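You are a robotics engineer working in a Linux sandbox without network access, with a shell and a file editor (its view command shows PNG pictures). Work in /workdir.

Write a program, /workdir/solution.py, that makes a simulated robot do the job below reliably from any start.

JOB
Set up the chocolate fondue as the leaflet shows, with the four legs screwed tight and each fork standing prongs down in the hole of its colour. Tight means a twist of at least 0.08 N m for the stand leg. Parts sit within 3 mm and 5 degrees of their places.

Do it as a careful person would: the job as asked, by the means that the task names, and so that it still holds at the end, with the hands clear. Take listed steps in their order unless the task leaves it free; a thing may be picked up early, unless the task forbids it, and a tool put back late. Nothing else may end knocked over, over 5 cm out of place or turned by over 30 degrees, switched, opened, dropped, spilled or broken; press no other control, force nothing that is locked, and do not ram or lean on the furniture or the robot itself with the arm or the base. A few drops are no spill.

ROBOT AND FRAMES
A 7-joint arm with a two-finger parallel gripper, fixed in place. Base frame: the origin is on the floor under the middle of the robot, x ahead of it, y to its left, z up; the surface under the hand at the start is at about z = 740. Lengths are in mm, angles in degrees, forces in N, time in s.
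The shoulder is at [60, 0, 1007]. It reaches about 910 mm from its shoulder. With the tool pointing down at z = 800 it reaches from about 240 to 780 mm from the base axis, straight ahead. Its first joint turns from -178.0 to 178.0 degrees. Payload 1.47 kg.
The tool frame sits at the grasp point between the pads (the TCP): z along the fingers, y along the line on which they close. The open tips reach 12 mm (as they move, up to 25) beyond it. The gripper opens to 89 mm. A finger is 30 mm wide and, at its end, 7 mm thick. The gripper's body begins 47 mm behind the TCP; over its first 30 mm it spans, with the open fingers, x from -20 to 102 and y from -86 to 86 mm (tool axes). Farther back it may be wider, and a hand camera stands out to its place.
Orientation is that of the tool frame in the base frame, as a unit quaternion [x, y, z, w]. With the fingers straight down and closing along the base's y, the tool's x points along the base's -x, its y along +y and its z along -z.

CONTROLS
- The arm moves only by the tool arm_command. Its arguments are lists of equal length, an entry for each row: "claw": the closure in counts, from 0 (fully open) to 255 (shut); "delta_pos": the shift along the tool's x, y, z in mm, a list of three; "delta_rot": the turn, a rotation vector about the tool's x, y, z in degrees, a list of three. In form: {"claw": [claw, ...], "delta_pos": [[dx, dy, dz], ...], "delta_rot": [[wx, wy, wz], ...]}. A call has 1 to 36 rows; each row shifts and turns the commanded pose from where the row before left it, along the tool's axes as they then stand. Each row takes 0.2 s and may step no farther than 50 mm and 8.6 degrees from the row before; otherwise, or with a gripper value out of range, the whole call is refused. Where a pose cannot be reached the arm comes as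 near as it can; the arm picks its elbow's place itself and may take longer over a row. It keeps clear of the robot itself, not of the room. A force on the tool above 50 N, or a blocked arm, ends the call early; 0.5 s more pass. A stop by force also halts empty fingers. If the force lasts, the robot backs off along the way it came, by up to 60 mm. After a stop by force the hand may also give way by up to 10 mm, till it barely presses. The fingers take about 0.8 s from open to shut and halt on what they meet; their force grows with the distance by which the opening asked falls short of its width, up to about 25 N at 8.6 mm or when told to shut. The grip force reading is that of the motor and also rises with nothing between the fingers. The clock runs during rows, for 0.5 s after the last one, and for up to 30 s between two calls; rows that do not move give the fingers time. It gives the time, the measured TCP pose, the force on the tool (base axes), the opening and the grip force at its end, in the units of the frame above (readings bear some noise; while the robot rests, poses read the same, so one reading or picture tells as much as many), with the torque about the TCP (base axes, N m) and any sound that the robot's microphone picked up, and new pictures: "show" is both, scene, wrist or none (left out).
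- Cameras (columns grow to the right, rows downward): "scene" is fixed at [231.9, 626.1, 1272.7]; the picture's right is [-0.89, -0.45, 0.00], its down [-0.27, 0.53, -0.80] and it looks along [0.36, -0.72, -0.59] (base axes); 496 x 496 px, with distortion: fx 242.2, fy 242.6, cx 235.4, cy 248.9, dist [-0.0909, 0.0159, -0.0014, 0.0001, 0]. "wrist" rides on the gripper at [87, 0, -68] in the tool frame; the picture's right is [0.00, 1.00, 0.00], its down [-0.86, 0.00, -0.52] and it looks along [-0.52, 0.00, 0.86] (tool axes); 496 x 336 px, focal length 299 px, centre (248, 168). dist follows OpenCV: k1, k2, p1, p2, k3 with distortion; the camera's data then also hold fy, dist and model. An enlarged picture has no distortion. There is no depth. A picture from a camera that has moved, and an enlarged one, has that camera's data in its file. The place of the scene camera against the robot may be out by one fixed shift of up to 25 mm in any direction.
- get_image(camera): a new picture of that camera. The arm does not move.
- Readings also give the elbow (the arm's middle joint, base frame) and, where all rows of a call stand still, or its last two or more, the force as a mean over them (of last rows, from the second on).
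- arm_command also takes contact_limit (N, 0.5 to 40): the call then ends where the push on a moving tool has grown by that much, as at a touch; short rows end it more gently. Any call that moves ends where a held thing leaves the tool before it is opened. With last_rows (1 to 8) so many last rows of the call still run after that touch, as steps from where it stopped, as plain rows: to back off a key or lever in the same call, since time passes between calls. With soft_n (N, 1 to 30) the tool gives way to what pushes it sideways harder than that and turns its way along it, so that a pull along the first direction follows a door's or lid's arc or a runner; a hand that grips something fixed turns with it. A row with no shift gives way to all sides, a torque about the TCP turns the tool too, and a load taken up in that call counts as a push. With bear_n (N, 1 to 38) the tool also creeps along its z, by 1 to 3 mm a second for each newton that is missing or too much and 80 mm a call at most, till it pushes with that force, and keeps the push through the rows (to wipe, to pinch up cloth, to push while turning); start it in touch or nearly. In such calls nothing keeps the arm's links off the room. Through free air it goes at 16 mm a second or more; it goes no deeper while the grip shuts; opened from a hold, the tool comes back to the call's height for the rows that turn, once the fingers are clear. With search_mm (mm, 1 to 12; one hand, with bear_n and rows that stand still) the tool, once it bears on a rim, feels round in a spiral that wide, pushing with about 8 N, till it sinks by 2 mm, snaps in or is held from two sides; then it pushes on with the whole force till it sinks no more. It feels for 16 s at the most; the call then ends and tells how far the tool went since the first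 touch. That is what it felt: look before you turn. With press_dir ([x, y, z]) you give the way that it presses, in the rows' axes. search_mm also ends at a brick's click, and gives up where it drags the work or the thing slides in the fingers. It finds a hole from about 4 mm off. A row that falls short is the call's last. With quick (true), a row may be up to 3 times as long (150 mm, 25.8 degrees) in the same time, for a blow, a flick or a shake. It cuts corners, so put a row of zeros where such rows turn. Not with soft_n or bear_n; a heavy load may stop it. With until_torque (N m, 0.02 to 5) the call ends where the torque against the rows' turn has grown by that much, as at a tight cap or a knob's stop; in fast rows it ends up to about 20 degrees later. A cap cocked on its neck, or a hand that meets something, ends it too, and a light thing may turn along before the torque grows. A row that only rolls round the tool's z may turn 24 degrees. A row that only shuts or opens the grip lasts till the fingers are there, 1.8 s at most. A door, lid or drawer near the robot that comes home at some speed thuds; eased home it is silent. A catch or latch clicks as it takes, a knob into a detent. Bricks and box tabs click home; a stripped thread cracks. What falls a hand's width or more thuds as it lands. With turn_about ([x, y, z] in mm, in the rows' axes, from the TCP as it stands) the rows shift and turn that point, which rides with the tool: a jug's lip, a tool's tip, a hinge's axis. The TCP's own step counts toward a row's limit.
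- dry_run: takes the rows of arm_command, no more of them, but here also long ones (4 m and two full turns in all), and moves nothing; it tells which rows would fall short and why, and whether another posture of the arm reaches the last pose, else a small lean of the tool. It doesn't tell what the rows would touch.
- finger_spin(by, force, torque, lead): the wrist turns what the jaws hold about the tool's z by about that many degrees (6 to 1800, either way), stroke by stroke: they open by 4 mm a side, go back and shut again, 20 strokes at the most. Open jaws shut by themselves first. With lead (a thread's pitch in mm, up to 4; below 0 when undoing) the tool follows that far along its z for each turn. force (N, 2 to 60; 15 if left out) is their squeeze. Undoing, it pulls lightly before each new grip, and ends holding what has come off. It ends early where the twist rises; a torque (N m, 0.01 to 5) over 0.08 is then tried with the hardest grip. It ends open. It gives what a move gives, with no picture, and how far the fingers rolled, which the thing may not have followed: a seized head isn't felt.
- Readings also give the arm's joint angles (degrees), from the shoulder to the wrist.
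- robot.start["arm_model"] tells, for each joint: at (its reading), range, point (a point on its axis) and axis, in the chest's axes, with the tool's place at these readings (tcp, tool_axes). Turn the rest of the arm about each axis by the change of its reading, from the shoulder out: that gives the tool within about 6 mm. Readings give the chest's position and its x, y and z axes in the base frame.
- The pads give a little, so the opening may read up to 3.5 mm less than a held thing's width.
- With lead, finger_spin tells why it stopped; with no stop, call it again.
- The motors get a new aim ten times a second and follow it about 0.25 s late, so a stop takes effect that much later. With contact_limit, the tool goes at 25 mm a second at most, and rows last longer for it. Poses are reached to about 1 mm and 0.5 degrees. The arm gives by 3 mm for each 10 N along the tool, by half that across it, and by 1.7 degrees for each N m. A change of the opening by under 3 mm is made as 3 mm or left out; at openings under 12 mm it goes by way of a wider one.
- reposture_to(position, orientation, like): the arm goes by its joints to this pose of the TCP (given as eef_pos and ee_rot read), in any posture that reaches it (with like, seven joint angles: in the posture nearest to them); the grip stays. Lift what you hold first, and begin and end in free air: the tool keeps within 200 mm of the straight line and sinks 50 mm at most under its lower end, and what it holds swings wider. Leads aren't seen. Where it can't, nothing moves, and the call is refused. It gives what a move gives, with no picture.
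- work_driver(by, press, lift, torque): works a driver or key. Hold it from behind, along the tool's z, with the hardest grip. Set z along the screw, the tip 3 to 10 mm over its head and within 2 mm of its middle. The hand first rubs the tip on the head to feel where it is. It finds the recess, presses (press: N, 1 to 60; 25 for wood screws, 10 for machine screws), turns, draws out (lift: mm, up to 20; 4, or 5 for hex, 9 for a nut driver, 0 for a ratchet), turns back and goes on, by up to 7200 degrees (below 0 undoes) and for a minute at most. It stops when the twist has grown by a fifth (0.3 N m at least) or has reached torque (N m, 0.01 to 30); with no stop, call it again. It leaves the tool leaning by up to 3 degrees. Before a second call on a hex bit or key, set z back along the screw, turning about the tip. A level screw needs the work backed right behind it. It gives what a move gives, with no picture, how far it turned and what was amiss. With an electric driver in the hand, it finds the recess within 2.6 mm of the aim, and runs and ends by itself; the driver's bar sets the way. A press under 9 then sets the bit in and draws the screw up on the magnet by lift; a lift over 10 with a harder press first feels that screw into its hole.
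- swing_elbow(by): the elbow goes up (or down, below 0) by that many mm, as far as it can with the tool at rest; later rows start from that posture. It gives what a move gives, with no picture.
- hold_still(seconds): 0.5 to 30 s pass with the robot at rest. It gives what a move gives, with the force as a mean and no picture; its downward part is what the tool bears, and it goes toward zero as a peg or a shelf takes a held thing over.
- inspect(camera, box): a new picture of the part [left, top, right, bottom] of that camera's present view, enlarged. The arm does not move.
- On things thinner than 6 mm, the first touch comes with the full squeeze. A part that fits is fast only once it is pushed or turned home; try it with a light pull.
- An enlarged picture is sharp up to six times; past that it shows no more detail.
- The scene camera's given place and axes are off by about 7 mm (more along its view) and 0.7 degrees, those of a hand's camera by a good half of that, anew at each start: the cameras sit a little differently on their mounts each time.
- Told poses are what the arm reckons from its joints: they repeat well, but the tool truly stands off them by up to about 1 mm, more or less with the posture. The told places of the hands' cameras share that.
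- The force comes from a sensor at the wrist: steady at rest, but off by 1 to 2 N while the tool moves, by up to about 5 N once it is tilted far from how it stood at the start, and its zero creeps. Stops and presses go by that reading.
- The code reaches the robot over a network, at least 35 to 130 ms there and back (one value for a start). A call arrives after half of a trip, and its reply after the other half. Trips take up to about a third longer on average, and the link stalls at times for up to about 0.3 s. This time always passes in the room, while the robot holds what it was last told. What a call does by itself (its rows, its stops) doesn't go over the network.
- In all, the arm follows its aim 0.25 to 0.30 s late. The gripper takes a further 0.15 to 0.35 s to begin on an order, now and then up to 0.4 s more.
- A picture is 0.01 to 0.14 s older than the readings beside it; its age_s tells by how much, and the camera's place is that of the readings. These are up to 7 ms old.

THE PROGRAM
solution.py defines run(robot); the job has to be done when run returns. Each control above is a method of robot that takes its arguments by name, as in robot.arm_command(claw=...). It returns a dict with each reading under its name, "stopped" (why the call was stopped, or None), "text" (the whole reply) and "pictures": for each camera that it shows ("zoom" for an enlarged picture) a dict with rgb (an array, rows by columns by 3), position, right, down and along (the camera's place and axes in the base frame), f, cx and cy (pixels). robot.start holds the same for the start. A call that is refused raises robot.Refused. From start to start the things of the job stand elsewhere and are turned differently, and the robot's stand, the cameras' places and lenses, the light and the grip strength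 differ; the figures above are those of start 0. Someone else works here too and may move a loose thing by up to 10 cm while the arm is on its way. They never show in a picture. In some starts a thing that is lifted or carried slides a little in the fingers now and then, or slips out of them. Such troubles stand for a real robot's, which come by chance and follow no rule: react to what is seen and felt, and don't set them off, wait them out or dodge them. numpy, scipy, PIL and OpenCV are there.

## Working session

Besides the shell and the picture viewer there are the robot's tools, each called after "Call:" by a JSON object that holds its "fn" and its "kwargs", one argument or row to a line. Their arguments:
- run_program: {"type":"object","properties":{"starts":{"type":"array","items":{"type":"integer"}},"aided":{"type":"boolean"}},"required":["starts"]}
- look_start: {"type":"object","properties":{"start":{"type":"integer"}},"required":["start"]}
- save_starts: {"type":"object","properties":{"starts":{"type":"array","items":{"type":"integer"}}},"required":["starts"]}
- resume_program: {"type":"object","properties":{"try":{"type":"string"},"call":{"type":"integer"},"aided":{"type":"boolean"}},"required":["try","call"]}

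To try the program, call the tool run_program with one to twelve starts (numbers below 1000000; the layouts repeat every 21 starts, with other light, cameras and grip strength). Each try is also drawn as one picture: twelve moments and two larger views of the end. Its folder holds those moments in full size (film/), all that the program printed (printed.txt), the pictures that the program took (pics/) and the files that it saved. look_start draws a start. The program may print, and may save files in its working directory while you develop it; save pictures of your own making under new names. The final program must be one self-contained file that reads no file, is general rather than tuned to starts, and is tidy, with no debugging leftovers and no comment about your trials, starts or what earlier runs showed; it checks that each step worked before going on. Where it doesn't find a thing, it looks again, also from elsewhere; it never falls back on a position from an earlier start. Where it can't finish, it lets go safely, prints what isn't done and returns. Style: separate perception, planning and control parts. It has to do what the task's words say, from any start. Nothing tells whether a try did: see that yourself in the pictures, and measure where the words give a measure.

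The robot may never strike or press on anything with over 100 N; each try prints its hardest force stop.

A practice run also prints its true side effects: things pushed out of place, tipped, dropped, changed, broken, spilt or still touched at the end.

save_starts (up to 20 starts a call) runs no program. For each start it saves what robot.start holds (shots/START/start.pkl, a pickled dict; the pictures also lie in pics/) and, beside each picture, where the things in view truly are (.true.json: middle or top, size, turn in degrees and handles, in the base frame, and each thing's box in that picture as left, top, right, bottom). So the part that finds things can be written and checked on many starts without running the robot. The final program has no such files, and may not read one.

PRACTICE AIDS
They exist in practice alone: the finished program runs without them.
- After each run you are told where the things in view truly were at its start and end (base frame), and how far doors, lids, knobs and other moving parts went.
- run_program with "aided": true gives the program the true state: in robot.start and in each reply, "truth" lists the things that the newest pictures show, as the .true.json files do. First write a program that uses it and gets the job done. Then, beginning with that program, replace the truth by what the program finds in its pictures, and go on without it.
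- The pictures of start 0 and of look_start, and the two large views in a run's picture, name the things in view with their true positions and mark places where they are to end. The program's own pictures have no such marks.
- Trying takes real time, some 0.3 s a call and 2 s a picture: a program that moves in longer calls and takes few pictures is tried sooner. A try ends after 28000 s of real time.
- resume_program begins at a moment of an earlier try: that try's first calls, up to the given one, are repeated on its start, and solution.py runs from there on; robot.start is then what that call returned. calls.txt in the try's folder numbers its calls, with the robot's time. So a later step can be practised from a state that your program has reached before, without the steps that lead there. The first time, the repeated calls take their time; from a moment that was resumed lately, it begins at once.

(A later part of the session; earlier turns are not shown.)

Call:
{"fn": "run_program", "kwargs": {
  "starts": [2001,2002,2003,2004,2005,2006,2007,2008,2009,2010,2011,2012],
  "aided": true
}}

```text
start 2001: the program ran to its end; ended at 1819 s after 1258 calls; force stops 0; side effects: none; picture: runs/026_start2001/film.png
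truly, at the start (base frame, mm): fondue board middle [463.0, 435.0, 782.0], turned -45.0 degrees; tea light holder middle [308.0, 395.0, 748.0], turned 54.0 degrees; tea light middle [154.0, 349.0, 749.0], turned 102.0 degrees; pot ring middle [530.0, 92.0, 747.0], turned 53.0 degrees; fondue pot middle [755.0, 317.0, 771.0], turned 15.0 degrees; fondue pot lid middle [385.0, 204.0, 760.0], turned -133.0 degrees; dipping dish middle [33.0, 495.0, 756.0], turned 77.0 degrees; dipping dish middle [175.0, 475.0, 756.0], turned -58.0 degrees; dipping dish middle [270.0, 303.0, 756.0], turned -178.0 degrees; dipping dish middle [-26.0, 582.0, 756.0], turned -93.0 degrees; fondue fork middle [214.0, 620.0, 764.0], turned -31.0 degrees; fondue fork middle [116.0, 679.0, 764.0], turned -31.0 degrees; fondue fork middle [279.0, 581.0, 764.0], turned -31.0 degrees; fondue fork middle [181.0, 640.0, 764.0], turned -31.0 degrees; fondue fork middle [246.0, 600.0, 764.0], turned -31.0 degrees; fondue fork middle [149.0, 659.0, 764.0], turned -31.0 degrees
truly, at the end (base frame, mm): fondue board middle [463.0, 435.0, 782.0], turned -45.0 degrees; tea light holder middle [308.0, 395.0, 748.0], turned 54.0 degrees; tea light middle [154.0, 349.0, 749.0], turned 102.0 degrees; pot ring middle [530.0, 92.0, 747.0], turned 53.0 degrees; fondue pot middle [754.0, 316.0, 771.0], turned 15.0 degrees; fondue pot lid middle [399.0, 214.0, 760.0], turned -133.0 degrees; dipping dish middle [33.0, 495.0, 756.0], turned 77.0 degrees; dipping dish middle [175.0, 475.0, 756.0], turned -58.0 degrees; dipping dish middle [270.0, 303.0, 756.0], turned -178.0 degrees; dipping dish middle [-26.0, 582.0, 756.0], turned -93.0 degrees; fondue fork middle [214.0, 620.0, 764.0], turned -31.0 degrees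; fondue fork middle [116.0, 679.0, 764.0], turned -31.0 degrees; fondue fork middle [455.0, 542.0, 849.0], turned -3.0 degrees; fondue fork middle [571.0, 427.0, 849.0], turned -94.0 degrees; fondue fork middle [599.0, 406.0, 849.0], turned -19.0 degrees; fondue fork middle [630.0, 244.0, 746.0], turned -17.0 degrees

start 2002: the program ran to its end; ended at 1279 s after 881 calls; force stops 0; side effects: none; picture: runs/026_start2002/film.png
truly, at the start (base frame, mm): fondue board middle [648.0, 91.0, 782.0], turned -90.0 degrees; tea light holder middle [417.0, 129.0, 748.0], turned -67.0 degrees; tea light middle [510.0, 125.0, 749.0], turned -56.0 degrees; pot ring middle [477.0, -199.0, 747.0], turned 180.0 degrees; fondue pot middle [689.0, -206.0, 771.0], turned 156.0 degrees; fondue pot lid middle [441.0, -1.0, 760.0], turned 148.0 degrees; dipping dish middle [419.0, 420.0, 756.0], turned 19.0 degrees; dipping dish middle [509.0, 227.0, 756.0], turned -79.0 degrees; dipping dish middle [400.0, 225.0, 756.0], turned -109.0 degrees; dipping dish middle [497.0, 505.0, 756.0], turned 95.0 degrees; fondue fork middle [634.0, 400.0, 764.0], turned -90.0 degrees; fondue fork middle [633.0, 514.0, 764.0], turned -90.0 degrees; fondue fork middle [634.0, 324.0, 764.0], turned -90.0 degrees; fondue fork middle [633.0, 438.0, 764.0], turned -90.0 degrees; fondue fork middle [634.0, 362.0, 764.0], turned -90.0 degrees; fondue fork middle [633.0, 476.0, 764.0], turned -90.0 degrees
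truly, at the end (base frame, mm): fondue board middle [648.0, 91.0, 782.0], turned -90.0 degrees; tea light holder middle [417.0, 129.0, 748.0], turned -67.0 degrees; tea light middle [510.0, 125.0, 749.0], turned -56.0 degrees; pot ring middle [478.0, -199.0, 747.0], turned 180.0 degrees; fondue pot middle [632.0, -152.0, 771.0], turned 162.0 degrees; fondue pot lid middle [441.0, -1.0, 760.0], turned 148.0 degrees; dipping dish middle [419.0, 420.0, 756.0], turned 19.0 degrees; dipping dish middle [476.0, 393.0, 756.0], turned 109.0 degrees; dipping dish middle [400.0, 225.0, 756.0], turned -109.0 degrees; dipping dish middle [497.0, 505.0, 756.0], turned 95.0 degrees; fondue fork middle [633.0, 401.0, 764.0], turned -90.0 degrees; fondue fork middle [633.0, 515.0, 764.0], turned -90.0 degrees; fondue fork middle [723.0, 173.0, 849.0], turned -138.0 degrees; fondue fork middle [725.0, 7.0, 849.0], turned -89.0 degrees; fondue fork middle [634.0, 363.0, 764.0], turned -90.0 degrees; fondue fork middle [633.0, 477.0, 764.0], turned -90.0 degrees

start 2003: the program ran to its end; ended at 922 s after 606 calls; force stops 0; side effects: none; picture: runs/026_start2003/film.png
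truly, at the start (base frame, mm): fondue board middle [461.0, 453.0, 782.0], turned -47.0 degrees; tea light holder middle [370.0, 317.0, 748.0], turned 164.0 degrees; tea light middle [299.0, 356.0, 749.0], turned 26.0 degrees; pot ring middle [546.0, 139.0, 747.0], turned -37.0 degrees; fondue pot middle [674.0, 274.0, 771.0], turned 44.0 degrees; fondue pot lid middle [431.0, 226.0, 760.0], turned -135.0 degrees; dipping dish middle [251.0, 452.0, 756.0], turned -35.0 degrees; dipping dish middle [104.0, 610.0, 756.0], turned 115.0 degrees; dipping dish middle [162.0, 521.0, 756.0], turned -89.0 degrees; dipping dish middle [-4.0, 545.0, 756.0], turned -96.0 degrees; fondue fork middle [252.0, 666.0, 764.0], turned -46.0 degrees; fondue fork middle [174.0, 748.0, 764.0], turned -46.0 degrees; fondue fork middle [305.0, 611.0, 764.0], turned -46.0 degrees; fondue fork middle [226.0, 693.0, 764.0], turned -46.0 degrees; fondue fork middle [279.0, 638.0, 764.0], turned -46.0 degrees; fondue fork middle [200.0, 721.0, 764.0], turned -46.0 degrees
truly, at the end (base frame, mm): fondue board middle [461.0, 453.0, 782.0], turned -47.0 degrees; tea light holder middle [370.0, 317.0, 748.0], turned 164.0 degrees; tea light middle [299.0, 356.0, 749.0], turned 26.0 degrees; pot ring middle [546.0, 139.0, 747.0], turned -37.0 degrees; fondue pot middle [674.0, 274.0, 771.0], turned 44.0 degrees; fondue pot lid middle [431.0, 226.0, 760.0], turned -135.0 degrees; dipping dish middle [251.0, 452.0, 756.0], turned -35.0 degrees; dipping dish middle [104.0, 610.0, 756.0], turned 115.0 degrees; dipping dish middle [162.0, 521.0, 756.0], turned -89.0 degrees; dipping dish middle [-4.0, 545.0, 756.0], turned -96.0 degrees; fondue fork middle [251.0, 666.0, 764.0], turned -47.0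 degrees; fondue fork middle [173.0, 749.0, 764.0], turned -47.0 degrees; fondue fork middle [461.0, 564.0, 849.0], turned -96.0 degrees; fondue fork middle [569.0, 441.0, 849.0], turned -91.0 degrees; fondue fork middle [598.0, 417.0, 849.0], turned -66.0 degrees; fondue fork middle [619.0, 395.0, 849.0], turned -15.0 degrees

start 2004: the program ran to its end; ended at 860 s after 541 calls; force stops 0; side effects: none; picture: runs/026_start2004/film.png
truly, at the start (base frame, mm): fondue board middle [467.0, 448.0, 782.0], turned -42.0 degrees; tea light holder middle [352.0, 310.0, 748.0], turned -124.0 degrees; tea light middle [344.0, 190.0, 749.0], turned -39.0 degrees; pot ring middle [515.0, 77.0, 747.0], turned 112.0 degrees; fondue pot middle [757.0, 313.0, 771.0], turned 23.0 degrees; fondue pot lid middle [437.0, 236.0, 760.0], turned -139.0 degrees; dipping dish middle [288.0, 375.0, 756.0], turned -152.0 degrees; dipping dish middle [212.0, 437.0, 756.0], turned -66.0 degrees; dipping dish middle [12.0, 539.0, 756.0], turned -146.0 degrees; dipping dish middle [87.0, 493.0, 756.0], turned 8.0 degrees; fondue fork middle [232.0, 648.0, 764.0], turned -42.0 degrees; fondue fork middle [148.0, 725.0, 764.0], turned -42.0 degrees; fondue fork middle [288.0, 597.0, 764.0], turned -42.0 degrees; fondue fork middle [204.0, 674.0, 764.0], turned -42.0 degrees; fondue fork middle [260.0, 623.0, 764.0], turned -42.0 degrees; fondue fork middle [176.0, 700.0, 764.0], turned -42.0 degrees
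truly, at the end (base frame, mm): fondue board middle [467.0, 448.0, 782.0], turned -42.0 degrees; tea light holder middle [352.0, 310.0, 748.0], turned -124.0 degrees; tea light middle [344.0, 190.0, 749.0], turned -39.0 degrees; pot ring middle [515.0, 77.0, 747.0], turned 112.0 degrees; fondue pot middle [756.0, 313.0, 771.0], turned 24.0 degrees; fondue pot lid middle [461.0, 229.0, 760.0], turned -139.0 degrees; dipping dish middle [288.0, 375.0, 756.0], turned -152.0 degrees; dipping dish middle [212.0, 437.0, 756.0], turned -66.0 degrees; dipping dish middle [12.0, 539.0, 756.0], turned -146.0 degrees; dipping dish middle [87.0, 493.0, 756.0], turned 8.0 degrees; fondue fork middle [233.0, 648.0, 764.0], turned -42.0 degrees; fondue fork middle [430.0, 581.0, 849.0], turned -92.0 degrees; fondue fork middle [453.0, 558.0, 849.0], turned -75.0 degrees; fondue fork middle [580.0, 445.0, 849.0], turned 31.0 degrees; fondue fork middle [605.0, 421.0, 849.0], turned 15.0 degrees; fondue fork middle [630.0, 398.0, 849.0], turned 15.0 degrees

start 2005: the program ran to its end; ended at 1142 s after 739 calls; force stops 0; side effects: none; picture: runs/026_start2005/film.png
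truly, at the start (base frame, mm): fondue board middle [499.0, 400.0, 782.0], turned -45.0 degrees; tea light holder middle [359.0, 337.0, 748.0], turned -120.0 degrees; tea light middle [426.0, 283.0, 749.0], turned -50.0 degrees; pot ring middle [546.0, 28.0, 747.0], turned 142.0 degrees; fondue pot middle [781.0, 228.0, 771.0], turned 18.0 degrees; fondue pot lid middle [400.0, 138.0, 760.0], turned 178.0 degrees; dipping dish middle [272.0, 275.0, 756.0], turned 180.0 degrees; dipping dish middle [247.0, 427.0, 756.0], turned 7.0 degrees; dipping dish middle [117.0, 466.0, 756.0], turned 163.0 degrees; dipping dish middle [40.0, 559.0, 756.0], turned 167.0 degrees; fondue fork middle [258.0, 622.0, 764.0], turned -35.0 degrees; fondue fork middle [165.0, 688.0, 764.0], turned -35.0 degrees; fondue fork middle [320.0, 578.0, 764.0], turned -35.0 degrees; fondue fork middle [227.0, 644.0, 764.0], turned -35.0 degrees; fondue fork middle [289.0, 600.0, 764.0], turned -35.0 degrees; fondue fork middle [196.0, 666.0, 764.0], turned -35.0 degrees
truly, at the end (base frame, mm): fondue board middle [499.0, 400.0, 782.0], turned -45.0 degrees; tea light holder middle [359.0, 337.0, 748.0], turned -120.0 degrees; tea light middle [426.0, 283.0, 749.0], turned -50.0 degrees; pot ring middle [545.0, 30.0, 747.0], turned 142.0 degrees; fondue pot middle [785.0, 230.0, 771.0], turned 23.0 degrees; fondue pot lid middle [400.0, 138.0, 760.0], turned 178.0 degrees; dipping dish middle [272.0, 275.0, 756.0], turned 180.0 degrees; dipping dish middle [247.0, 427.0, 756.0], turned 7.0 degrees; dipping dish middle [117.0, 466.0, 756.0], turned 163.0 degrees; dipping dish middle [40.0, 559.0, 756.0], turned 167.0 degrees; fondue fork middle [258.0, 622.0, 764.0], turned -35.0 degrees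; fondue fork middle [466.0, 535.0, 849.0], turned -12.0 degrees; fondue fork middle [494.0, 511.0, 849.0], turned -95.0 degrees; fondue fork middle [610.0, 388.0, 849.0], turned 12.0 degrees; fondue fork middle [633.0, 371.0, 849.0], turned 11.0 degrees; fondue fork middle [657.0, 347.0, 849.0], turned 14.0 degrees

start 2006: the program ran to its end; ended at 655 s after 439 calls; force stops 0; side effects: none; picture: runs/026_start2006/film.png
truly, at the start (base frame, mm): fondue board middle [522.0, -388.0, 782.0], turned -138.0 degrees; tea light holder middle [371.0, -203.0, 748.0], turned 67.0 degrees; tea light middle [437.0, -259.0, 749.0], turned -129.0 degrees; pot ring middle [226.0, -509.0, 747.0], turned -46.0 degrees; fondue pot middle [340.0, -621.0, 771.0], turned -62.0 degrees; fondue pot lid middle [274.0, -279.0, 760.0], turned 139.0 degrees; dipping dish middle [437.0, -135.0, 756.0], turned 61.0 degrees; dipping dish middle [546.0, -116.0, 756.0], turned -94.0 degrees; dipping dish middle [641.0, -62.0, 756.0], turned -60.0 degrees; dipping dish middle [582.0, 9.0, 756.0], turned 117.0 degrees; fondue fork middle [739.0, -165.0, 764.0], turned -138.0 degrees; fondue fork middle [824.0, -89.0, 764.0], turned -138.0 degrees; fondue fork middle [683.0, -216.0, 764.0], turned -138.0 degrees; fondue fork middle [767.0, -140.0, 764.0], turned -138.0 degrees; fondue fork middle [711.0, -191.0, 764.0], turned -138.0 degrees; fondue fork middle [795.0, -114.0, 764.0], turned -138.0 degrees
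truly, at the end (base frame, mm): fondue board middle [522.0, -388.0, 782.0], turned -138.0 degrees; tea light holder middle [371.0, -203.0, 748.0], turned 67.0 degrees; tea light middle [437.0, -259.0, 749.0], turned -129.0 degrees; pot ring middle [226.0, -509.0, 747.0], turned -46.0 degrees; fondue pot middle [340.0, -621.0, 771.0], turned -62.0 degrees; fondue pot lid middle [274.0, -279.0, 760.0], turned 139.0 degrees; dipping dish middle [437.0, -135.0, 756.0], turned 61.0 degrees; dipping dish middle [546.0, -116.0, 756.0], turned -94.0 degrees; dipping dish middle [641.0, -62.0, 756.0], turned -60.0 degrees; dipping dish middle [582.0, 9.0, 756.0], turned 117.0 degrees; fondue fork middle [751.0, -149.0, 764.0], turned -147.0 degrees; fondue fork middle [847.0, -86.0, 764.0], turned -147.0 degrees; fondue fork middle [633.0, -388.0, 849.0], turned -172.0 degrees; fondue fork middle [511.0, -501.0, 849.0], turned 50.0 degrees; fondue fork middle [719.0, -166.0, 764.0], turned 33.0 degrees; fondue fork middle [815.0, -106.0, 764.0], turned -147.0 degrees

start 2007: the program ran to its end; ended at 850 s after 589 calls; force stops 0; side effects: none; picture: runs/026_start2007/film.png
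truly, at the start (base frame, mm): fondue board middle [635.0, -20.0, 782.0], turned -90.0 degrees; tea light holder middle [461.0, 57.0, 748.0], turned 140.0 degrees; tea light middle [472.0, -23.0, 749.0], turned -58.0 degrees; pot ring middle [423.0, -309.0, 747.0], turned -69.0 degrees; fondue pot middle [666.0, -297.0, 771.0], turned 2.0 degrees; fondue pot lid middle [421.0, -130.0, 760.0], turned 74.0 degrees; dipping dish middle [390.0, 171.0, 756.0], turned -82.0 degrees; dipping dish middle [488.0, 214.0, 756.0], turned -180.0 degrees; dipping dish middle [498.0, 323.0, 756.0], turned 167.0 degrees; dipping dish middle [445.0, 419.0, 756.0], turned -172.0 degrees; fondue fork middle [641.0, 298.0, 764.0], turned -85.0 degrees; fondue fork middle [632.0, 411.0, 764.0], turned -85.0 degrees; fondue fork middle [648.0, 222.0, 764.0], turned -85.0 degrees; fondue fork middle [638.0, 336.0, 764.0], turned -85.0 degrees; fondue fork middle [645.0, 260.0, 764.0], turned -85.0 degrees; fondue fork middle [635.0, 373.0, 764.0], turned -85.0 degrees
truly, at the end (base frame, mm): fondue board middle [635.0, -20.0, 782.0], turned -90.0 degrees; tea light holder middle [461.0, 57.0, 748.0], turned 140.0 degrees; tea light middle [472.0, -23.0, 749.0], turned -58.0 degrees; pot ring middle [423.0, -309.0, 747.0], turned -69.0 degrees; fondue pot middle [666.0, -297.0, 771.0], turned 2.0 degrees; fondue pot lid middle [397.0, 282.0, 760.0], turned 145.0 degrees; dipping dish middle [390.0, 171.0, 756.0], turned -82.0 degrees; dipping dish middle [488.0, 214.0, 756.0], turned -180.0 degrees; dipping dish middle [498.0, 323.0, 756.0], turned 167.0 degrees; dipping dish middle [445.0, 419.0, 756.0], turned -172.0 degrees; fondue fork middle [641.0, 298.0, 764.0], turned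 -85.0 degrees; fondue fork middle [632.0, 411.0, 764.0], turned -85.0 degrees; fondue fork middle [711.0, 62.0, 849.0], turned -135.0 degrees; fondue fork middle [710.0, -101.0, 849.0], turned -31.0 degrees; fondue fork middle [709.0, -135.0, 849.0], turned -17.0 degrees; fondue fork middle [708.0, -172.0, 849.0], turned -19.0 degrees

start 2008: the program ran to its end; ended at 1340 s after 937 calls; force stops 0; side effects: none; picture: runs/026_start2008/film.png
truly, at the start (base frame, mm): fondue board middle [653.0, -2.0, 782.0], turned -91.0 degrees; tea light holder middle [496.0, 18.0, 748.0], turned -155.0 degrees; tea light middle [453.0, 246.0, 749.0], turned 8.0 degrees; pot ring middle [511.0, -290.0, 747.0], turned -85.0 degrees; fondue pot middle [665.0, -318.0, 771.0], turned 0.0 degrees; fondue pot lid middle [466.0, -147.0, 760.0], turned -178.0 degrees; dipping dish middle [387.0, 148.0, 756.0], turned -36.0 degrees; dipping dish middle [378.0, 273.0, 756.0], turned -32.0 degrees; dipping dish middle [503.0, 94.0, 756.0], turned 2.0 degrees; dipping dish middle [438.0, 374.0, 756.0], turned 57.0 degrees; fondue fork middle [645.0, 297.0, 764.0], turned -91.0 degrees; fondue fork middle [647.0, 411.0, 764.0], turned -91.0 degrees; fondue fork middle [644.0, 221.0, 764.0], turned -91.0 degrees; fondue fork middle [646.0, 335.0, 764.0], turned -91.0 degrees; fondue fork middle [644.0, 259.0, 764.0], turned -91.0 degrees; fondue fork middle [646.0, 373.0, 764.0], turned -91.0 degrees
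truly, at the end (base frame, mm): fondue board middle [653.0, -2.0, 782.0], turned -91.0 degrees; tea light holder middle [501.0, -1.0, 748.0], turned -154.0 degrees; tea light middle [453.0, 246.0, 749.0], turned 8.0 degrees; pot ring middle [494.0, -252.0, 747.0], turned -87.0 degrees; fondue pot middle [378.0, -134.0, 771.0], turned 10.0 degrees; fondue pot lid middle [354.0, -330.0, 760.0], turned 163.0 degrees; dipping dish middle [387.0, 148.0, 756.0], turned -36.0 degrees; dipping dish middle [378.0, 273.0, 756.0], turned -32.0 degrees; dipping dish middle [503.0, 94.0, 756.0], turned 2.0 degrees; dipping dish middle [438.0, 374.0, 756.0], turned 57.0 degrees; fondue fork middle [645.0, 297.0, 764.0], turned -91.0 degrees; fondue fork middle [647.0, 411.0, 764.0], turned -91.0 degrees; fondue fork middle [727.0, 81.0, 849.0], turned -126.0 degrees; fondue fork middle [724.0, -84.0, 849.0], turned -136.0 degrees; fondue fork middle [551.0, -165.0, 746.0], turned -147.0 degrees; fondue fork middle [646.0, 373.0, 764.0], turned -91.0 degrees

start 2009: the program ran to its end; ended at 818 s after 575 calls; force stops 0; side effects: none; picture: runs/026_start2009/film.png
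truly, at the start (base frame, mm): fondue board middle [428.0, 470.0, 782.0], turned -45.0 degrees; tea light holder middle [215.0, 363.0, 748.0], turned 124.0 degrees; tea light middle [306.0, 336.0, 749.0], turned -25.0 degrees; pot ring middle [526.0, 181.0, 747.0], turned -55.0 degrees; fondue pot middle [647.0, 293.0, 771.0], turned 45.0 degrees; fondue pot lid middle [369.0, 249.0, 760.0], turned -133.0 degrees; dipping dish middle [240.0, 280.0, 756.0], turned -145.0 degrees; dipping dish middle [153.0, 521.0, 756.0], turned 45.0 degrees; dipping dish middle [180.0, 441.0, 756.0], turned 144.0 degrees; dipping dish middle [27.0, 514.0, 756.0], turned -120.0 degrees; fondue fork middle [207.0, 659.0, 764.0], turned -44.0 degrees; fondue fork middle [125.0, 738.0, 764.0], turned -44.0 degrees; fondue fork middle [262.0, 606.0, 764.0], turned -44.0 degrees; fondue fork middle [180.0, 685.0, 764.0], turned -44.0 degrees; fondue fork middle [235.0, 632.0, 764.0], turned -44.0 degrees; fondue fork middle [153.0, 711.0, 764.0], turned -44.0 degrees
truly, at the end (base frame, mm): fondue board middle [428.0, 470.0, 782.0], turned -45.0 degrees; tea light holder middle [215.0, 363.0, 748.0], turned 124.0 degrees; tea light middle [306.0, 336.0, 749.0], turned -25.0 degrees; pot ring middle [526.0, 181.0, 747.0], turned -55.0 degrees; fondue pot middle [647.0, 293.0, 771.0], turned 45.0 degrees; fondue pot lid middle [369.0, 249.0, 760.0], turned -133.0 degrees; dipping dish middle [240.0, 280.0, 756.0], turned -145.0 degrees; dipping dish middle [153.0, 521.0, 756.0], turned 45.0 degrees; dipping dish middle [180.0, 441.0, 756.0], turned 144.0 degrees; dipping dish middle [27.0, 514.0, 756.0], turned -120.0 degrees; fondue fork middle [207.0, 658.0, 764.0], turned -44.0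 degrees; fondue fork middle [125.0, 737.0, 764.0], turned -44.0 degrees; fondue fork middle [422.0, 584.0, 849.0], turned -40.0 degrees; fondue fork middle [180.0, 685.0, 764.0], turned -44.0 degrees; fondue fork middle [235.0, 632.0, 764.0], turned -44.0 degrees; fondue fork middle [153.0, 711.0, 764.0], turned -44.0 degrees

start 2010: the program ran to its end; ended at 1133 s after 758 calls; force stops 0; side effects: none; picture: runs/026_start2010/film.png
truly, at the start (base frame, mm): fondue board middle [634.0, 92.0, 782.0], turned -92.0 degrees; tea light holder middle [485.0, 200.0, 748.0], turned 70.0 degrees; tea light middle [401.0, 211.0, 749.0], turned -173.0 degrees; pot ring middle [416.0, -213.0, 747.0], turned 80.0 degrees; fondue pot middle [594.0, -199.0, 771.0], turned 2.0 degrees; fondue pot lid middle [443.0, 61.0, 760.0], turned 156.0 degrees; dipping dish middle [388.0, 319.0, 756.0], turned 23.0 degrees; dipping dish middle [507.0, 419.0, 756.0], turned 93.0 degrees; dipping dish middle [412.0, 445.0, 756.0], turned 171.0 degrees; dipping dish middle [500.0, 319.0, 756.0], turned 159.0 degrees; fondue fork middle [639.0, 380.0, 764.0], turned -90.0 degrees; fondue fork middle [640.0, 494.0, 764.0], turned -90.0 degrees; fondue fork middle [639.0, 304.0, 764.0], turned -90.0 degrees; fondue fork middle [639.0, 418.0, 764.0], turned -90.0 degrees; fondue fork middle [639.0, 342.0, 764.0], turned -90.0 degrees; fondue fork middle [640.0, 456.0, 764.0], turned -90.0 degrees
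truly, at the end (base frame, mm): fondue board middle [634.0, 92.0, 782.0], turned -92.0 degrees; tea light holder middle [485.0, 200.0, 748.0], turned 70.0 degrees; tea light middle [401.0, 211.0, 749.0], turned -173.0 degrees; pot ring middle [416.0, -213.0, 747.0], turned 80.0 degrees; fondue pot middle [593.0, -198.0, 771.0], turned 2.0 degrees; fondue pot lid middle [443.0, 61.0, 760.0], turned 157.0 degrees; dipping dish middle [388.0, 319.0, 756.0], turned 23.0 degrees; dipping dish middle [507.0, 419.0, 756.0], turned 93.0 degrees; dipping dish middle [412.0, 445.0, 756.0], turned 171.0 degrees; dipping dish middle [500.0, 319.0, 756.0], turned 159.0 degrees; fondue fork middle [639.0, 380.0, 764.0], turned -90.0 degrees; fondue fork middle [707.0, 209.0, 849.0], turned -103.0 degrees; fondue fork middle [711.0, 170.0, 849.0], turned -129.0 degrees; fondue fork middle [702.0, 8.0, 849.0], turned -151.0 degrees; fondue fork middle [704.0, -26.0, 849.0], turned -15.0 degrees; fondue fork middle [700.0, -66.0, 849.0], turned -26.0 degrees

start 2011: the program ran to its end; ended at 1010 s after 626 calls; force stops 0; side effects: none; picture: runs/026_start2011/film.png
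truly, at the start (base frame, mm): fondue board middle [523.0, 386.0, 782.0], turned -44.0 degrees; tea light holder middle [350.0, 361.0, 748.0], turned -141.0 degrees; tea light middle [218.0, 504.0, 749.0], turned -142.0 degrees; pot ring middle [531.0, 47.0, 747.0], turned -138.0 degrees; fondue pot middle [858.0, 220.0, 771.0], turned 132.0 degrees; fondue pot lid middle [444.0, 167.0, 760.0], turned -140.0 degrees; dipping dish middle [347.0, 246.0, 756.0], turned -49.0 degrees; dipping dish middle [248.0, 307.0, 756.0], turned 6.0 degrees; dipping dish middle [192.0, 383.0, 756.0], turned 64.0 degrees; dipping dish middle [111.0, 530.0, 756.0], turned 54.0 degrees; fondue fork middle [281.0, 620.0, 764.0], turned -32.0 degrees; fondue fork middle [184.0, 680.0, 764.0], turned -32.0 degrees; fondue fork middle [345.0, 580.0, 764.0], turned -32.0 degrees; fondue fork middle [248.0, 640.0, 764.0], turned -32.0 degrees; fondue fork middle [313.0, 600.0, 764.0], turned -32.0 degrees; fondue fork middle [216.0, 660.0, 764.0], turned -32.0 degrees
truly, at the end (base frame, mm): fondue board middle [523.0, 386.0, 782.0], turned -44.0 degrees; tea light holder middle [350.0, 361.0, 748.0], turned -141.0 degrees; tea light middle [218.0, 504.0, 749.0], turned -142.0 degrees; pot ring middle [531.0, 47.0, 747.0], turned -138.0 degrees; fondue pot middle [859.0, 219.0, 771.0], turned 128.0 degrees; fondue pot lid middle [444.0, 167.0, 760.0], turned -140.0 degrees; dipping dish middle [347.0, 246.0, 756.0], turned -49.0 degrees; dipping dish middle [248.0, 307.0, 756.0], turned 6.0 degrees; dipping dish middle [192.0, 383.0, 756.0], turned 64.0 degrees; dipping dish middle [111.0, 530.0, 756.0], turned 54.0 degrees; fondue fork middle [281.0, 620.0, 764.0], turned -32.0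 degrees; fondue fork middle [184.0, 680.0, 764.0], turned -32.0 degrees; fondue fork middle [510.0, 497.0, 849.0], turned -92.0 degrees; fondue fork middle [635.0, 381.0, 849.0], turned 29.0 degrees; fondue fork middle [662.0, 357.0, 849.0], turned 95.0 degrees; fondue fork middle [216.0, 660.0, 764.0], turned -32.0 degrees

start 2012: the program ran to its end; ended at 693 s after 460 calls; force stops 0; side effects: none; picture: runs/026_start2012/film.png
truly, at the start (base frame, mm): fondue board middle [652.0, -27.0, 782.0], turned -90.0 degrees; tea light holder middle [476.0, 102.0, 748.0], turned 151.0 degrees; tea light middle [366.0, 132.0, 749.0], turned -124.0 degrees; pot ring middle [484.0, -311.0, 747.0], turned 38.0 degrees; fondue pot middle [658.0, -310.0, 771.0], turned -5.0 degrees; fondue pot lid middle [434.0, -119.0, 760.0], turned 44.0 degrees; dipping dish middle [397.0, 443.0, 756.0], turned -69.0 degrees; dipping dish middle [483.0, 245.0, 756.0], turned 102.0 degrees; dipping dish middle [414.0, 10.0, 756.0], turned -3.0 degrees; dipping dish middle [403.0, 329.0, 756.0], turned 80.0 degrees; fondue fork middle [619.0, 285.0, 764.0], turned -81.0 degrees; fondue fork middle [602.0, 398.0, 764.0], turned -81.0 degrees; fondue fork middle [630.0, 210.0, 764.0], turned -81.0 degrees; fondue fork middle [613.0, 323.0, 764.0], turned -81.0 degrees; fondue fork middle [625.0, 248.0, 764.0], turned -81.0 degrees; fondue fork middle [608.0, 360.0, 764.0], turned -81.0 degrees
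truly, at the end (base frame, mm): fondue board middle [652.0, -27.0, 782.0], turned -90.0 degrees; tea light holder middle [476.0, 102.0, 748.0], turned 151.0 degrees; tea light middle [366.0, 132.0, 749.0], turned -124.0 degrees; pot ring middle [484.0, -311.0, 747.0], turned 38.0 degrees; fondue pot middle [658.0, -310.0, 771.0], turned -5.0 degrees; fondue pot lid middle [434.0, -119.0, 760.0], turned 44.0 degrees; dipping dish middle [397.0, 443.0, 756.0], turned -69.0 degrees; dipping dish middle [483.0, 245.0, 756.0], turned 102.0 degrees; dipping dish middle [414.0, 10.0, 756.0], turned -3.0 degrees; dipping dish middle [403.0, 329.0, 756.0], turned 80.0 degrees; fondue fork middle [619.0, 285.0, 764.0], turned -81.0 degrees; fondue fork middle [602.0, 398.0, 764.0], turned -81.0 degrees; fondue fork middle [728.0, 54.0, 849.0], turned -49.0 degrees; fondue fork middle [726.0, -114.0, 849.0], turned -137.0 degrees; fondue fork middle [723.0, -148.0, 849.0], turned -20.0 degrees; fondue fork middle [607.0, 360.0, 764.0], turned -81.0 degrees
```

```bash
cd /workdir && ls && ls runs | tail -30 && wc -l src/*.py
```

```text
bm.py
build.py
cal.pkl
cal0.py
cal007.npy
cal7.pkl
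cases.py
dev.py
dimfit.py
dr.sh
e1.py
e10.py
e2.py
e3.py
e4.py
e5.py
e6.py
e7.py
e8.py
e9.py
ed.py
f.sh
f0.bak
found0.pkl
found1.pkl
found10.pkl
gv.py
heldforks.pkl
kin.py
kin0.py
ksim.py
lay.py
lg.sh
lib0.py
log.txt
meas.py
mont.py
mos.py
o1.txt
o2.txt
off.py
p.py
par.sh
pics
runs
sheet.py
shots
sol.py
solution.py
src
src_bak6
src_bak7
start0
sv.py
t1.py
t10.py
t11.py
t12.py
t13.py
t14.py
t15.py
t16.py
t17.py
t18.py
t19.py
t2.py
t20.py
t21.py
t22.py
t23.py
t24.py
t25.py
t26.py
t27.py
t28.py
t29.py
t3.py
t30.py
t31.py
t32.py
t33.py
t34.py
t35.py
t36.py
t37.py
t38.py
t39.py
t4.py
t40.py
t41.py
t42.py
t43.py
t44.py
t45.py
t46.py
t47.py
t48.py
t49.py
t5.py
t50.py
t51.py
t52.py
t53.py
t54.py
t55.py
t56.py
t57.py
t6.py
t7.py
t8.py
t9.py
tr.sh
undefined.py
v
024_start145
024_start147
024_start148
024_start149
024_start150
024_start151
025_start1001
025_start1002
025_start1003
025_start1004
025_start123
025_start124
025_start152
025_start153
025_start154
025_start3003
025_start3004
025_start3005
026_start2001
026_start2002
026_start2003
026_start2004
026_start2005
026_start2006
026_start2007
026_start2008
026_start2009
026_start2010
026_start2011
026_start2012
   142 src/00_base.py
    58 src/10_dims.py
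   298 src/20_vision.py
   385 src/22_parts.py
   299 src/25_board.py
   163 src/27_strays.py
   101 src/30_kin.py
   251 src/35_plan.py
   270 src/37_grasp.py
   124 src/38_seats.py
   132 src/40_arm.py
   247 src/45_eyes.py
   205 src/50_hands.py
   145 src/60_job.py
  2820 total
```

```bash
cd /workdir && cat src/50_hands.py
```

```text
# ======================================================================================
# Control: taking parts and putting them down
# ======================================================================================


class Hands:
    """Takes a part, carries it and puts it down."""

    TOUCH = 4.0         # the force, in N, that counts as a touch
    TIGHT = 0.16        # the twist, in N m, to which a leg is screwed
    LEAST_TURN = 900.0  # a leg that gets tight before it has turned so far is not on its thread

    def __init__(self, arm, pilot, eyes):
        self.arm, self.pilot, self.eyes = arm, pilot, eyes
        self.part, self.grasp, self.origin = None, None, None

    @property
    def scene(self):
        return self.eyes.scene

    @property
    def held_at(self):
        return self.arm.tool @ inverse(self.grasp.hold)

    def note_hold(self, at):
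        self.part.at, self.grasp = at, replace(self.grasp, hold=inverse(at) @ self.arm.tool)

    def approach(self, part, plan):
        """Goes to where the plan's grasp begins and measures the part; whether the plan still fits."""
        planned, tool = part.at, plan.grasp.entry(part.at)
        self.scene.failed_grasps.append(tool)
        self.arm.grip(plan.grasp.opening)
        self.pilot.go(backed(tool, APPROACH), self.scene.obstacles(), plan.posture)
        self.scene.failed_grasps.pop()
        if not self.eyes.locate(part, 6):
            raise Missing(part)
        return np.linalg.norm(apply(part.at, part.kind.box) - apply(planned, part.kind.box), axis=1).max() < 5

    def take(self, part, grasp):
        """Closes the fingers on a part that has been approached, and measures how they hold it."""
        arm, tool = self.arm, grasp.entry(part.at)
        self.scene.failed_grasps.append(tool)
        arm.align(backed(tool, 40))
        if arm.feel(tool, 3, self.TOUCH + 1):
            if not is_near(arm.tool, tool, 3.5, 2):
                raise Trouble(f"the fingers met something on their way to the {part.kind.name}")
            tool = shift(z=max(arm.tool[2, 3] - tool[2, 3], 0) + 0.8) @ tool
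        arm.align(tool)
        arm.grip(0)
        self.part, self.grasp, self.origin = part, grasp, part.at
        view = self.eyes.close_up(part.kind, self.held_at, 12)
        self.check_grip()
        self.scene.failed_grasps.pop()
        gripped = shift(z=part.at[2, 3] - self.held_at[2, 3]) @ self.held_at if grasp.skew[1, 2] else part.at
        self.note_hold(as_gripped(view, part.kind, gripped))

    def holds(self):
        return self.part is not None and -4.5 < self.arm.opening - self.grasp.width < 3

    def check_grip(self):
        if not self.holds():
            raise Trouble(f"the {self.part.kind.name} is not in the grip")

    def gauge(self):
        """Looks whether the held part has slid in the fingers."""
        self.arm.rest()
        self.check_grip()
        self.note_hold(self.eyes.held(self.part.kind, self.held_at))

    def bring(self, targets, rise, planned=None):
        """Carries the held part to `rise` above the planned target or else the best other, and returns that one."""
        arm, planner = self.arm, Planner(self.scene, self.part)

        def choices():
            if planned is not None:
                yield planned
            options = sorted(planner.placings(self.grasp, arm.tool, targets, rise), key=lambda option: option[0])
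            yield from (target for _, target in options[:20])

        for lifted in (False, True):
            if lifted:
                self.pilot.rise(planner.points, load_boxes(self.part.kind, self.grasp.hold))
            for target in choices():
                carried = planner.carry(self.grasp, arm.tool, arm.joints, target, rise)
                if carried:
                    low = planner.carry_low(self.grasp, arm.tool, arm.joints, target, rise, carried[1] + 20)
                    arm.follow(low or carried[0])
                    self.check_grip()
                    return target
        raise Trouble(f"the {self.part.kind.name} can't be put down as it is held")

    def lower(self, target, free):
        """Lowers the held part, which is free down to this far above the target, till it bears; returns its height."""
        arm, tool = self.arm, target @ self.grasp.hold
        arm.align(shift(z=max(arm.tool[2, 3] - tool[2, 3], free)) @ tool)
        if not arm.feel(shift(z=free) @ tool, 2.0, self.TOUCH):
            arm.align(shift(z=free) @ tool)
            arm.feel(shift(z=-9) @ tool, 1.0 if free < 30 else 2.0, self.TOUCH)
        self.check_grip()
        return self.held_at[2, 3] - target[2, 3]

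    def open(self):
        self.arm.grip(self.grasp.width + RELEASE)
        self.part = self.grasp = None

    def let_go(self):
        self.open()
        self.arm.line(backed(self.arm.tool, APPROACH))

    def put_down(self, planned=None):
        """Puts the held part on the table: as planned, or else within easy reach or where it was."""
        part = self.part
        target = self.bring(easy_places(self.scene, part) + [self.origin], TABLE_RISE, planned)
        self.gauge()
        self.lower(target, 5)
        if distance(target, self.origin) < 1 and angle_between(target[:3, 2], self.origin[:3, 2]) < 1:
            part.at = self.origin
        else:
            part.at, part.floor, part.askew = at_rest(part.kind, self.held_at), TABLE, False
        self.let_go()

    def set_down(self):
        """Lowers the held part straight down till it bears on something."""
        self.arm.feel(shift(z=TABLE - self.arm.tool[2, 3]) @ self.arm.tool, 3, self.TOUCH)

    def insert(self, seat, planned):
        """Lowers the held part into its seat, and returns the pose that it is to have there."""
        target = self.bring(seat.targets(self.scene), seat.rise, planned)
        place = self.stick_in(seat, target) if seat.kind is FORK else self.fit_in(seat, target)
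        if place is None:
            raise Trouble(f"the {seat.name} does not go in")
        return place

    def fit_in(self, seat, target):
        scene, arm = self.scene, self.arm
        turned = inverse(seat.place(scene)) @ target
        for yaw in seat.yaws:
            self.gauge()
            if not self.eyes.follow_board(self.part):
                raise Trouble("the board is not where it was")
            target = seat.place(scene) @ turned
            height = self.lower(target @ turn(Z, yaw), seat.rise - 10)
            if height > seat.play - 0.5:
                arm.settle_in(5, 4)
                self.check_grip()
                height = self.held_at[2, 3] - target[2, 3]
            if -7 < height < seat.play:
                return shift(z=-seat.drop) @ target
            arm.line(shift(z=seat.rise - height) @ arm.tool)
        return None

    def stick_in(self, seat, target):
        """Taps round with the prongs of the held fork, which can't be seen, till they go into the hole."""
        arm = self.arm
        self.gauge()
        measured, idle, free = self.grasp.hold, arm.force, seat.depth + 6
        for swing, aside in FORK_TAPS:
            self.grasp = replace(self.grasp, hold=measured @ shift(y=aside, z=15) @ turn(Y, swing) @ shift(z=-15))
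            tool = target @ self.grasp.hold
            arm.align(shift(z=free) @ tool)
            met = arm.feel(shift(z=seat.depth - 15) @ tool, 1, self.TOUCH)
            self.check_grip()
            if met:
                free = max(self.held_at[2, 3] - target[2, 3] + 4, seat.depth + 2)
                arm.line(shift(z=free) @ tool)
            elif self.centre_in_hole(self.scene.board[:3, :3] @ unit([1, np.sign(seat.at[1, 3]), 0]), idle):
                arm.feel(shift(z=6 - seat.depth) @ arm.tool, 2, self.TOUCH)
                return target
            else:
                break
        self.grasp = replace(self.grasp, hold=measured)
        arm.line(shift(z=target[2, 3] + seat.rise - self.held_at[2, 3]) @ arm.tool)
        return None

    def centre_in_hole(self, way, idle):
        """Feels for a wall on either side of the prongs, and goes between the two; False if one is missing."""
        arm, start, walls = self.arm, self.arm.tool, []
        for sign in (1, -1):
            for length in sign * np.arange(1.5, 8, 1.5):
                arm.align(shift(*length * way) @ start)
                arm.rest()
                if sign * (idle - arm.force) @ way > 1:
                    walls.append(length)
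                    break
        arm.align(shift(*np.mean(walls) * way) @ start if len(walls) == 2 else start)
        return len(walls) == 2

    def screw_down(self, place):
        """Screws the held leg, which stands on its stud, down till it is tight. A leg that binds is taken off again."""
        arm, rolled = self.arm, 0
        for angle in (360, 1800, 1800, 1800):
            arm.align(shift(*(place - arm.tool)[:2, 3]) @ frame(-Z, arm.tool[:3, 0], arm.tool[:3, 3]) if rolled else arm.tool)
            rolled += arm.spin(angle, self.TIGHT)
            if arm.stopped and "nothing" in arm.stopped:
                raise Trouble("the leg left the fingers")
            if arm.stopped and rolled > self.LEAST_TURN:
                return
            if arm.stopped:
                break
        arm.spin(-1800, 2 * self.TIGHT)
        arm.grip(0)
        self.note_hold(shift(*(arm.tool - place)[:2, 3], THREAD_LENGTH) @ place)
        raise Trouble("the leg does not screw down")
```

```bash
cd /workdir && cat src/60_job.py
```

```text
# ======================================================================================
# The job
# ======================================================================================


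class Job:
    """Fills the seats in the leaflet's order, and recovers from what goes wrong."""

    ATTEMPTS = 8
    NEEDS = {TEA_LIGHT: [HOLDER], RING: [LEG, TEA_LIGHT], POT: [RING], LID: [POT]}

    def __init__(self, robot):
        self.arm = Arm(robot)
        self.pilot = Pilot(self.arm)
        self.eyes = Eyes(robot, self.arm, self.pilot)
        self.hands = Hands(self.arm, self.pilot, self.eyes)
        self.left = {seat.name: "not begun" for seat in SEATS}

    @property
    def scene(self):
        return self.eyes.scene

    def run(self):
        self.eyes.start()
        for kind, seats in itertools.groupby(SEATS, key=lambda seat: seat.kind):
            needed = [other.name for other in SEATS if other.kind in self.NEEDS.get(kind, [])]
            for seat in 2 * list(seats):
                if seat.name in self.left and not any(name in self.left for name in needed):
                    self.fill(seat)

    def fill(self, seat):
        for _ in range(self.ATTEMPTS):
            try:
                self.install(self.choose(seat), seat)
                del self.left[seat.name]
                return
            except NotFound as trouble:
                self.left[seat.name] = str(trouble)
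                return
            except Trouble as trouble:
                self.left[seat.name] = str(trouble)
                self.recover(trouble)

    def choose(self, seat):
        """The loose part that is to go into this seat."""
        scene = self.scene
        for searched in (False, True):
            if searched:
                self.eyes.search(seat.kind, colour=None if seat.hole is None else scene.hole_colours[seat.hole])
            parts = scene.loose(seat.kind)
            if seat.kind is FORK:
                parts = [fork for fork in [fork_for(seat.hole, parts, scene.hole_colours)] if fork]
            if parts:
                return min(parts, key=lambda part: (part.floor == TABLE and not part.askew, not upright(part.at),
                                                    np.linalg.norm(part.middle - SHOULDER)))
        for pot in scene.loose(POT):
            if seat.kind is LEG and not pot.moves:
                self.put_aside(pot)
                return self.choose(seat)
        raise NotFound(f"no {seat.kind.name} was found")

    def install(self, part, seat):
        """Moves the part, by way of the table if need be, into its seat."""
        self.eyes.review(part)
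        if part.kind is FORK and sits(FORK, part.at, seat.place(self.scene)):
            part.placed = True
            return None
        for _ in range(8):
            if part.kind is RING and not (part.keyed or part.askew):
                self.eyes.find_sockets(part)
            plan, ends = plan_move(self.scene, part, seat)
            if plan is None:
                self.put_aside(nearest_blocker(self.scene, part))
            elif self.hands.approach(part, plan):
                self.hands.take(part, plan.grasp)
                if ends:
                    return self.seat(part, seat, plan.target)
                self.put_down(part, plan.target)
        raise Trouble(f"the {part.kind.name} can't be taken so that it goes in")

    def put_aside(self, part):
        """Moves a part that is in the way of another."""
        plan = part and plan_aside(self.scene, part)
        if not plan:
            raise Trouble("there is no room to take it")
        if self.hands.approach(part, plan):
            self.hands.take(part, plan.grasp)
            self.put_down(part, plan.target)

    def put_down(self, part, target=None):
        self.hands.put_down(target)
        part.moves += part.kind is not LEG or not upright(part.at)
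        if not self.eyes.confirm(part):
            raise Missing(part)

    def seat(self, part, seat, target):
        """Puts the held part into its seat, lets go and checks that it sits there."""
        place = self.hands.insert(seat, target)
        if part.kind is LEG:
            self.hands.screw_down(place)
        part.at, part.placed = place, True
        self.hands.let_go()
        if not self.eyes.check_seat(part, place) and part.kind is not LEG:
            part.placed, part.askew = False, not part.kind.is_rod
            raise Trouble(f"the {seat.name} does not sit right")

    def recover(self, trouble):
        """Frees the hand, makes sure of the board and looks for a part that went missing."""
        hands = self.hands
        lost = trouble.part if isinstance(trouble, Missing) else hands.part
        if hands.holds():
            with suppress(Trouble):
                self.put_down(lost)
                lost = None
        if lost is not None:
            near = apply(hands.held_at, lost.kind.middle) if hands.part else lost.middle
            self.scene.parts.remove(lost)
        with suppress(Trouble):
            self.clear_hand()
            self.eyes.check_board()
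        if lost is not None:
            with suppress(Trouble):
                self.eyes.search(lost.kind, near, lost.colour)

    def clear_hand(self):
        """Sets down what is still held, and goes up into free air."""
        if self.hands.holds():
            self.hands.set_down()
        if self.hands.part:
            self.hands.open()
        self.pilot.rise(self.eyes.obstacles())


def run(robot):
    job = Job(robot)
    try:
        job.run()
    except (Trouble, robot.Refused) as trouble:
        print(f"Gave up: {trouble}")
    with suppress(Trouble, robot.Refused):
        job.clear_hand()
    for name, reason in job.left.items():
        print(f"Not done: the {name} ({reason})")
```

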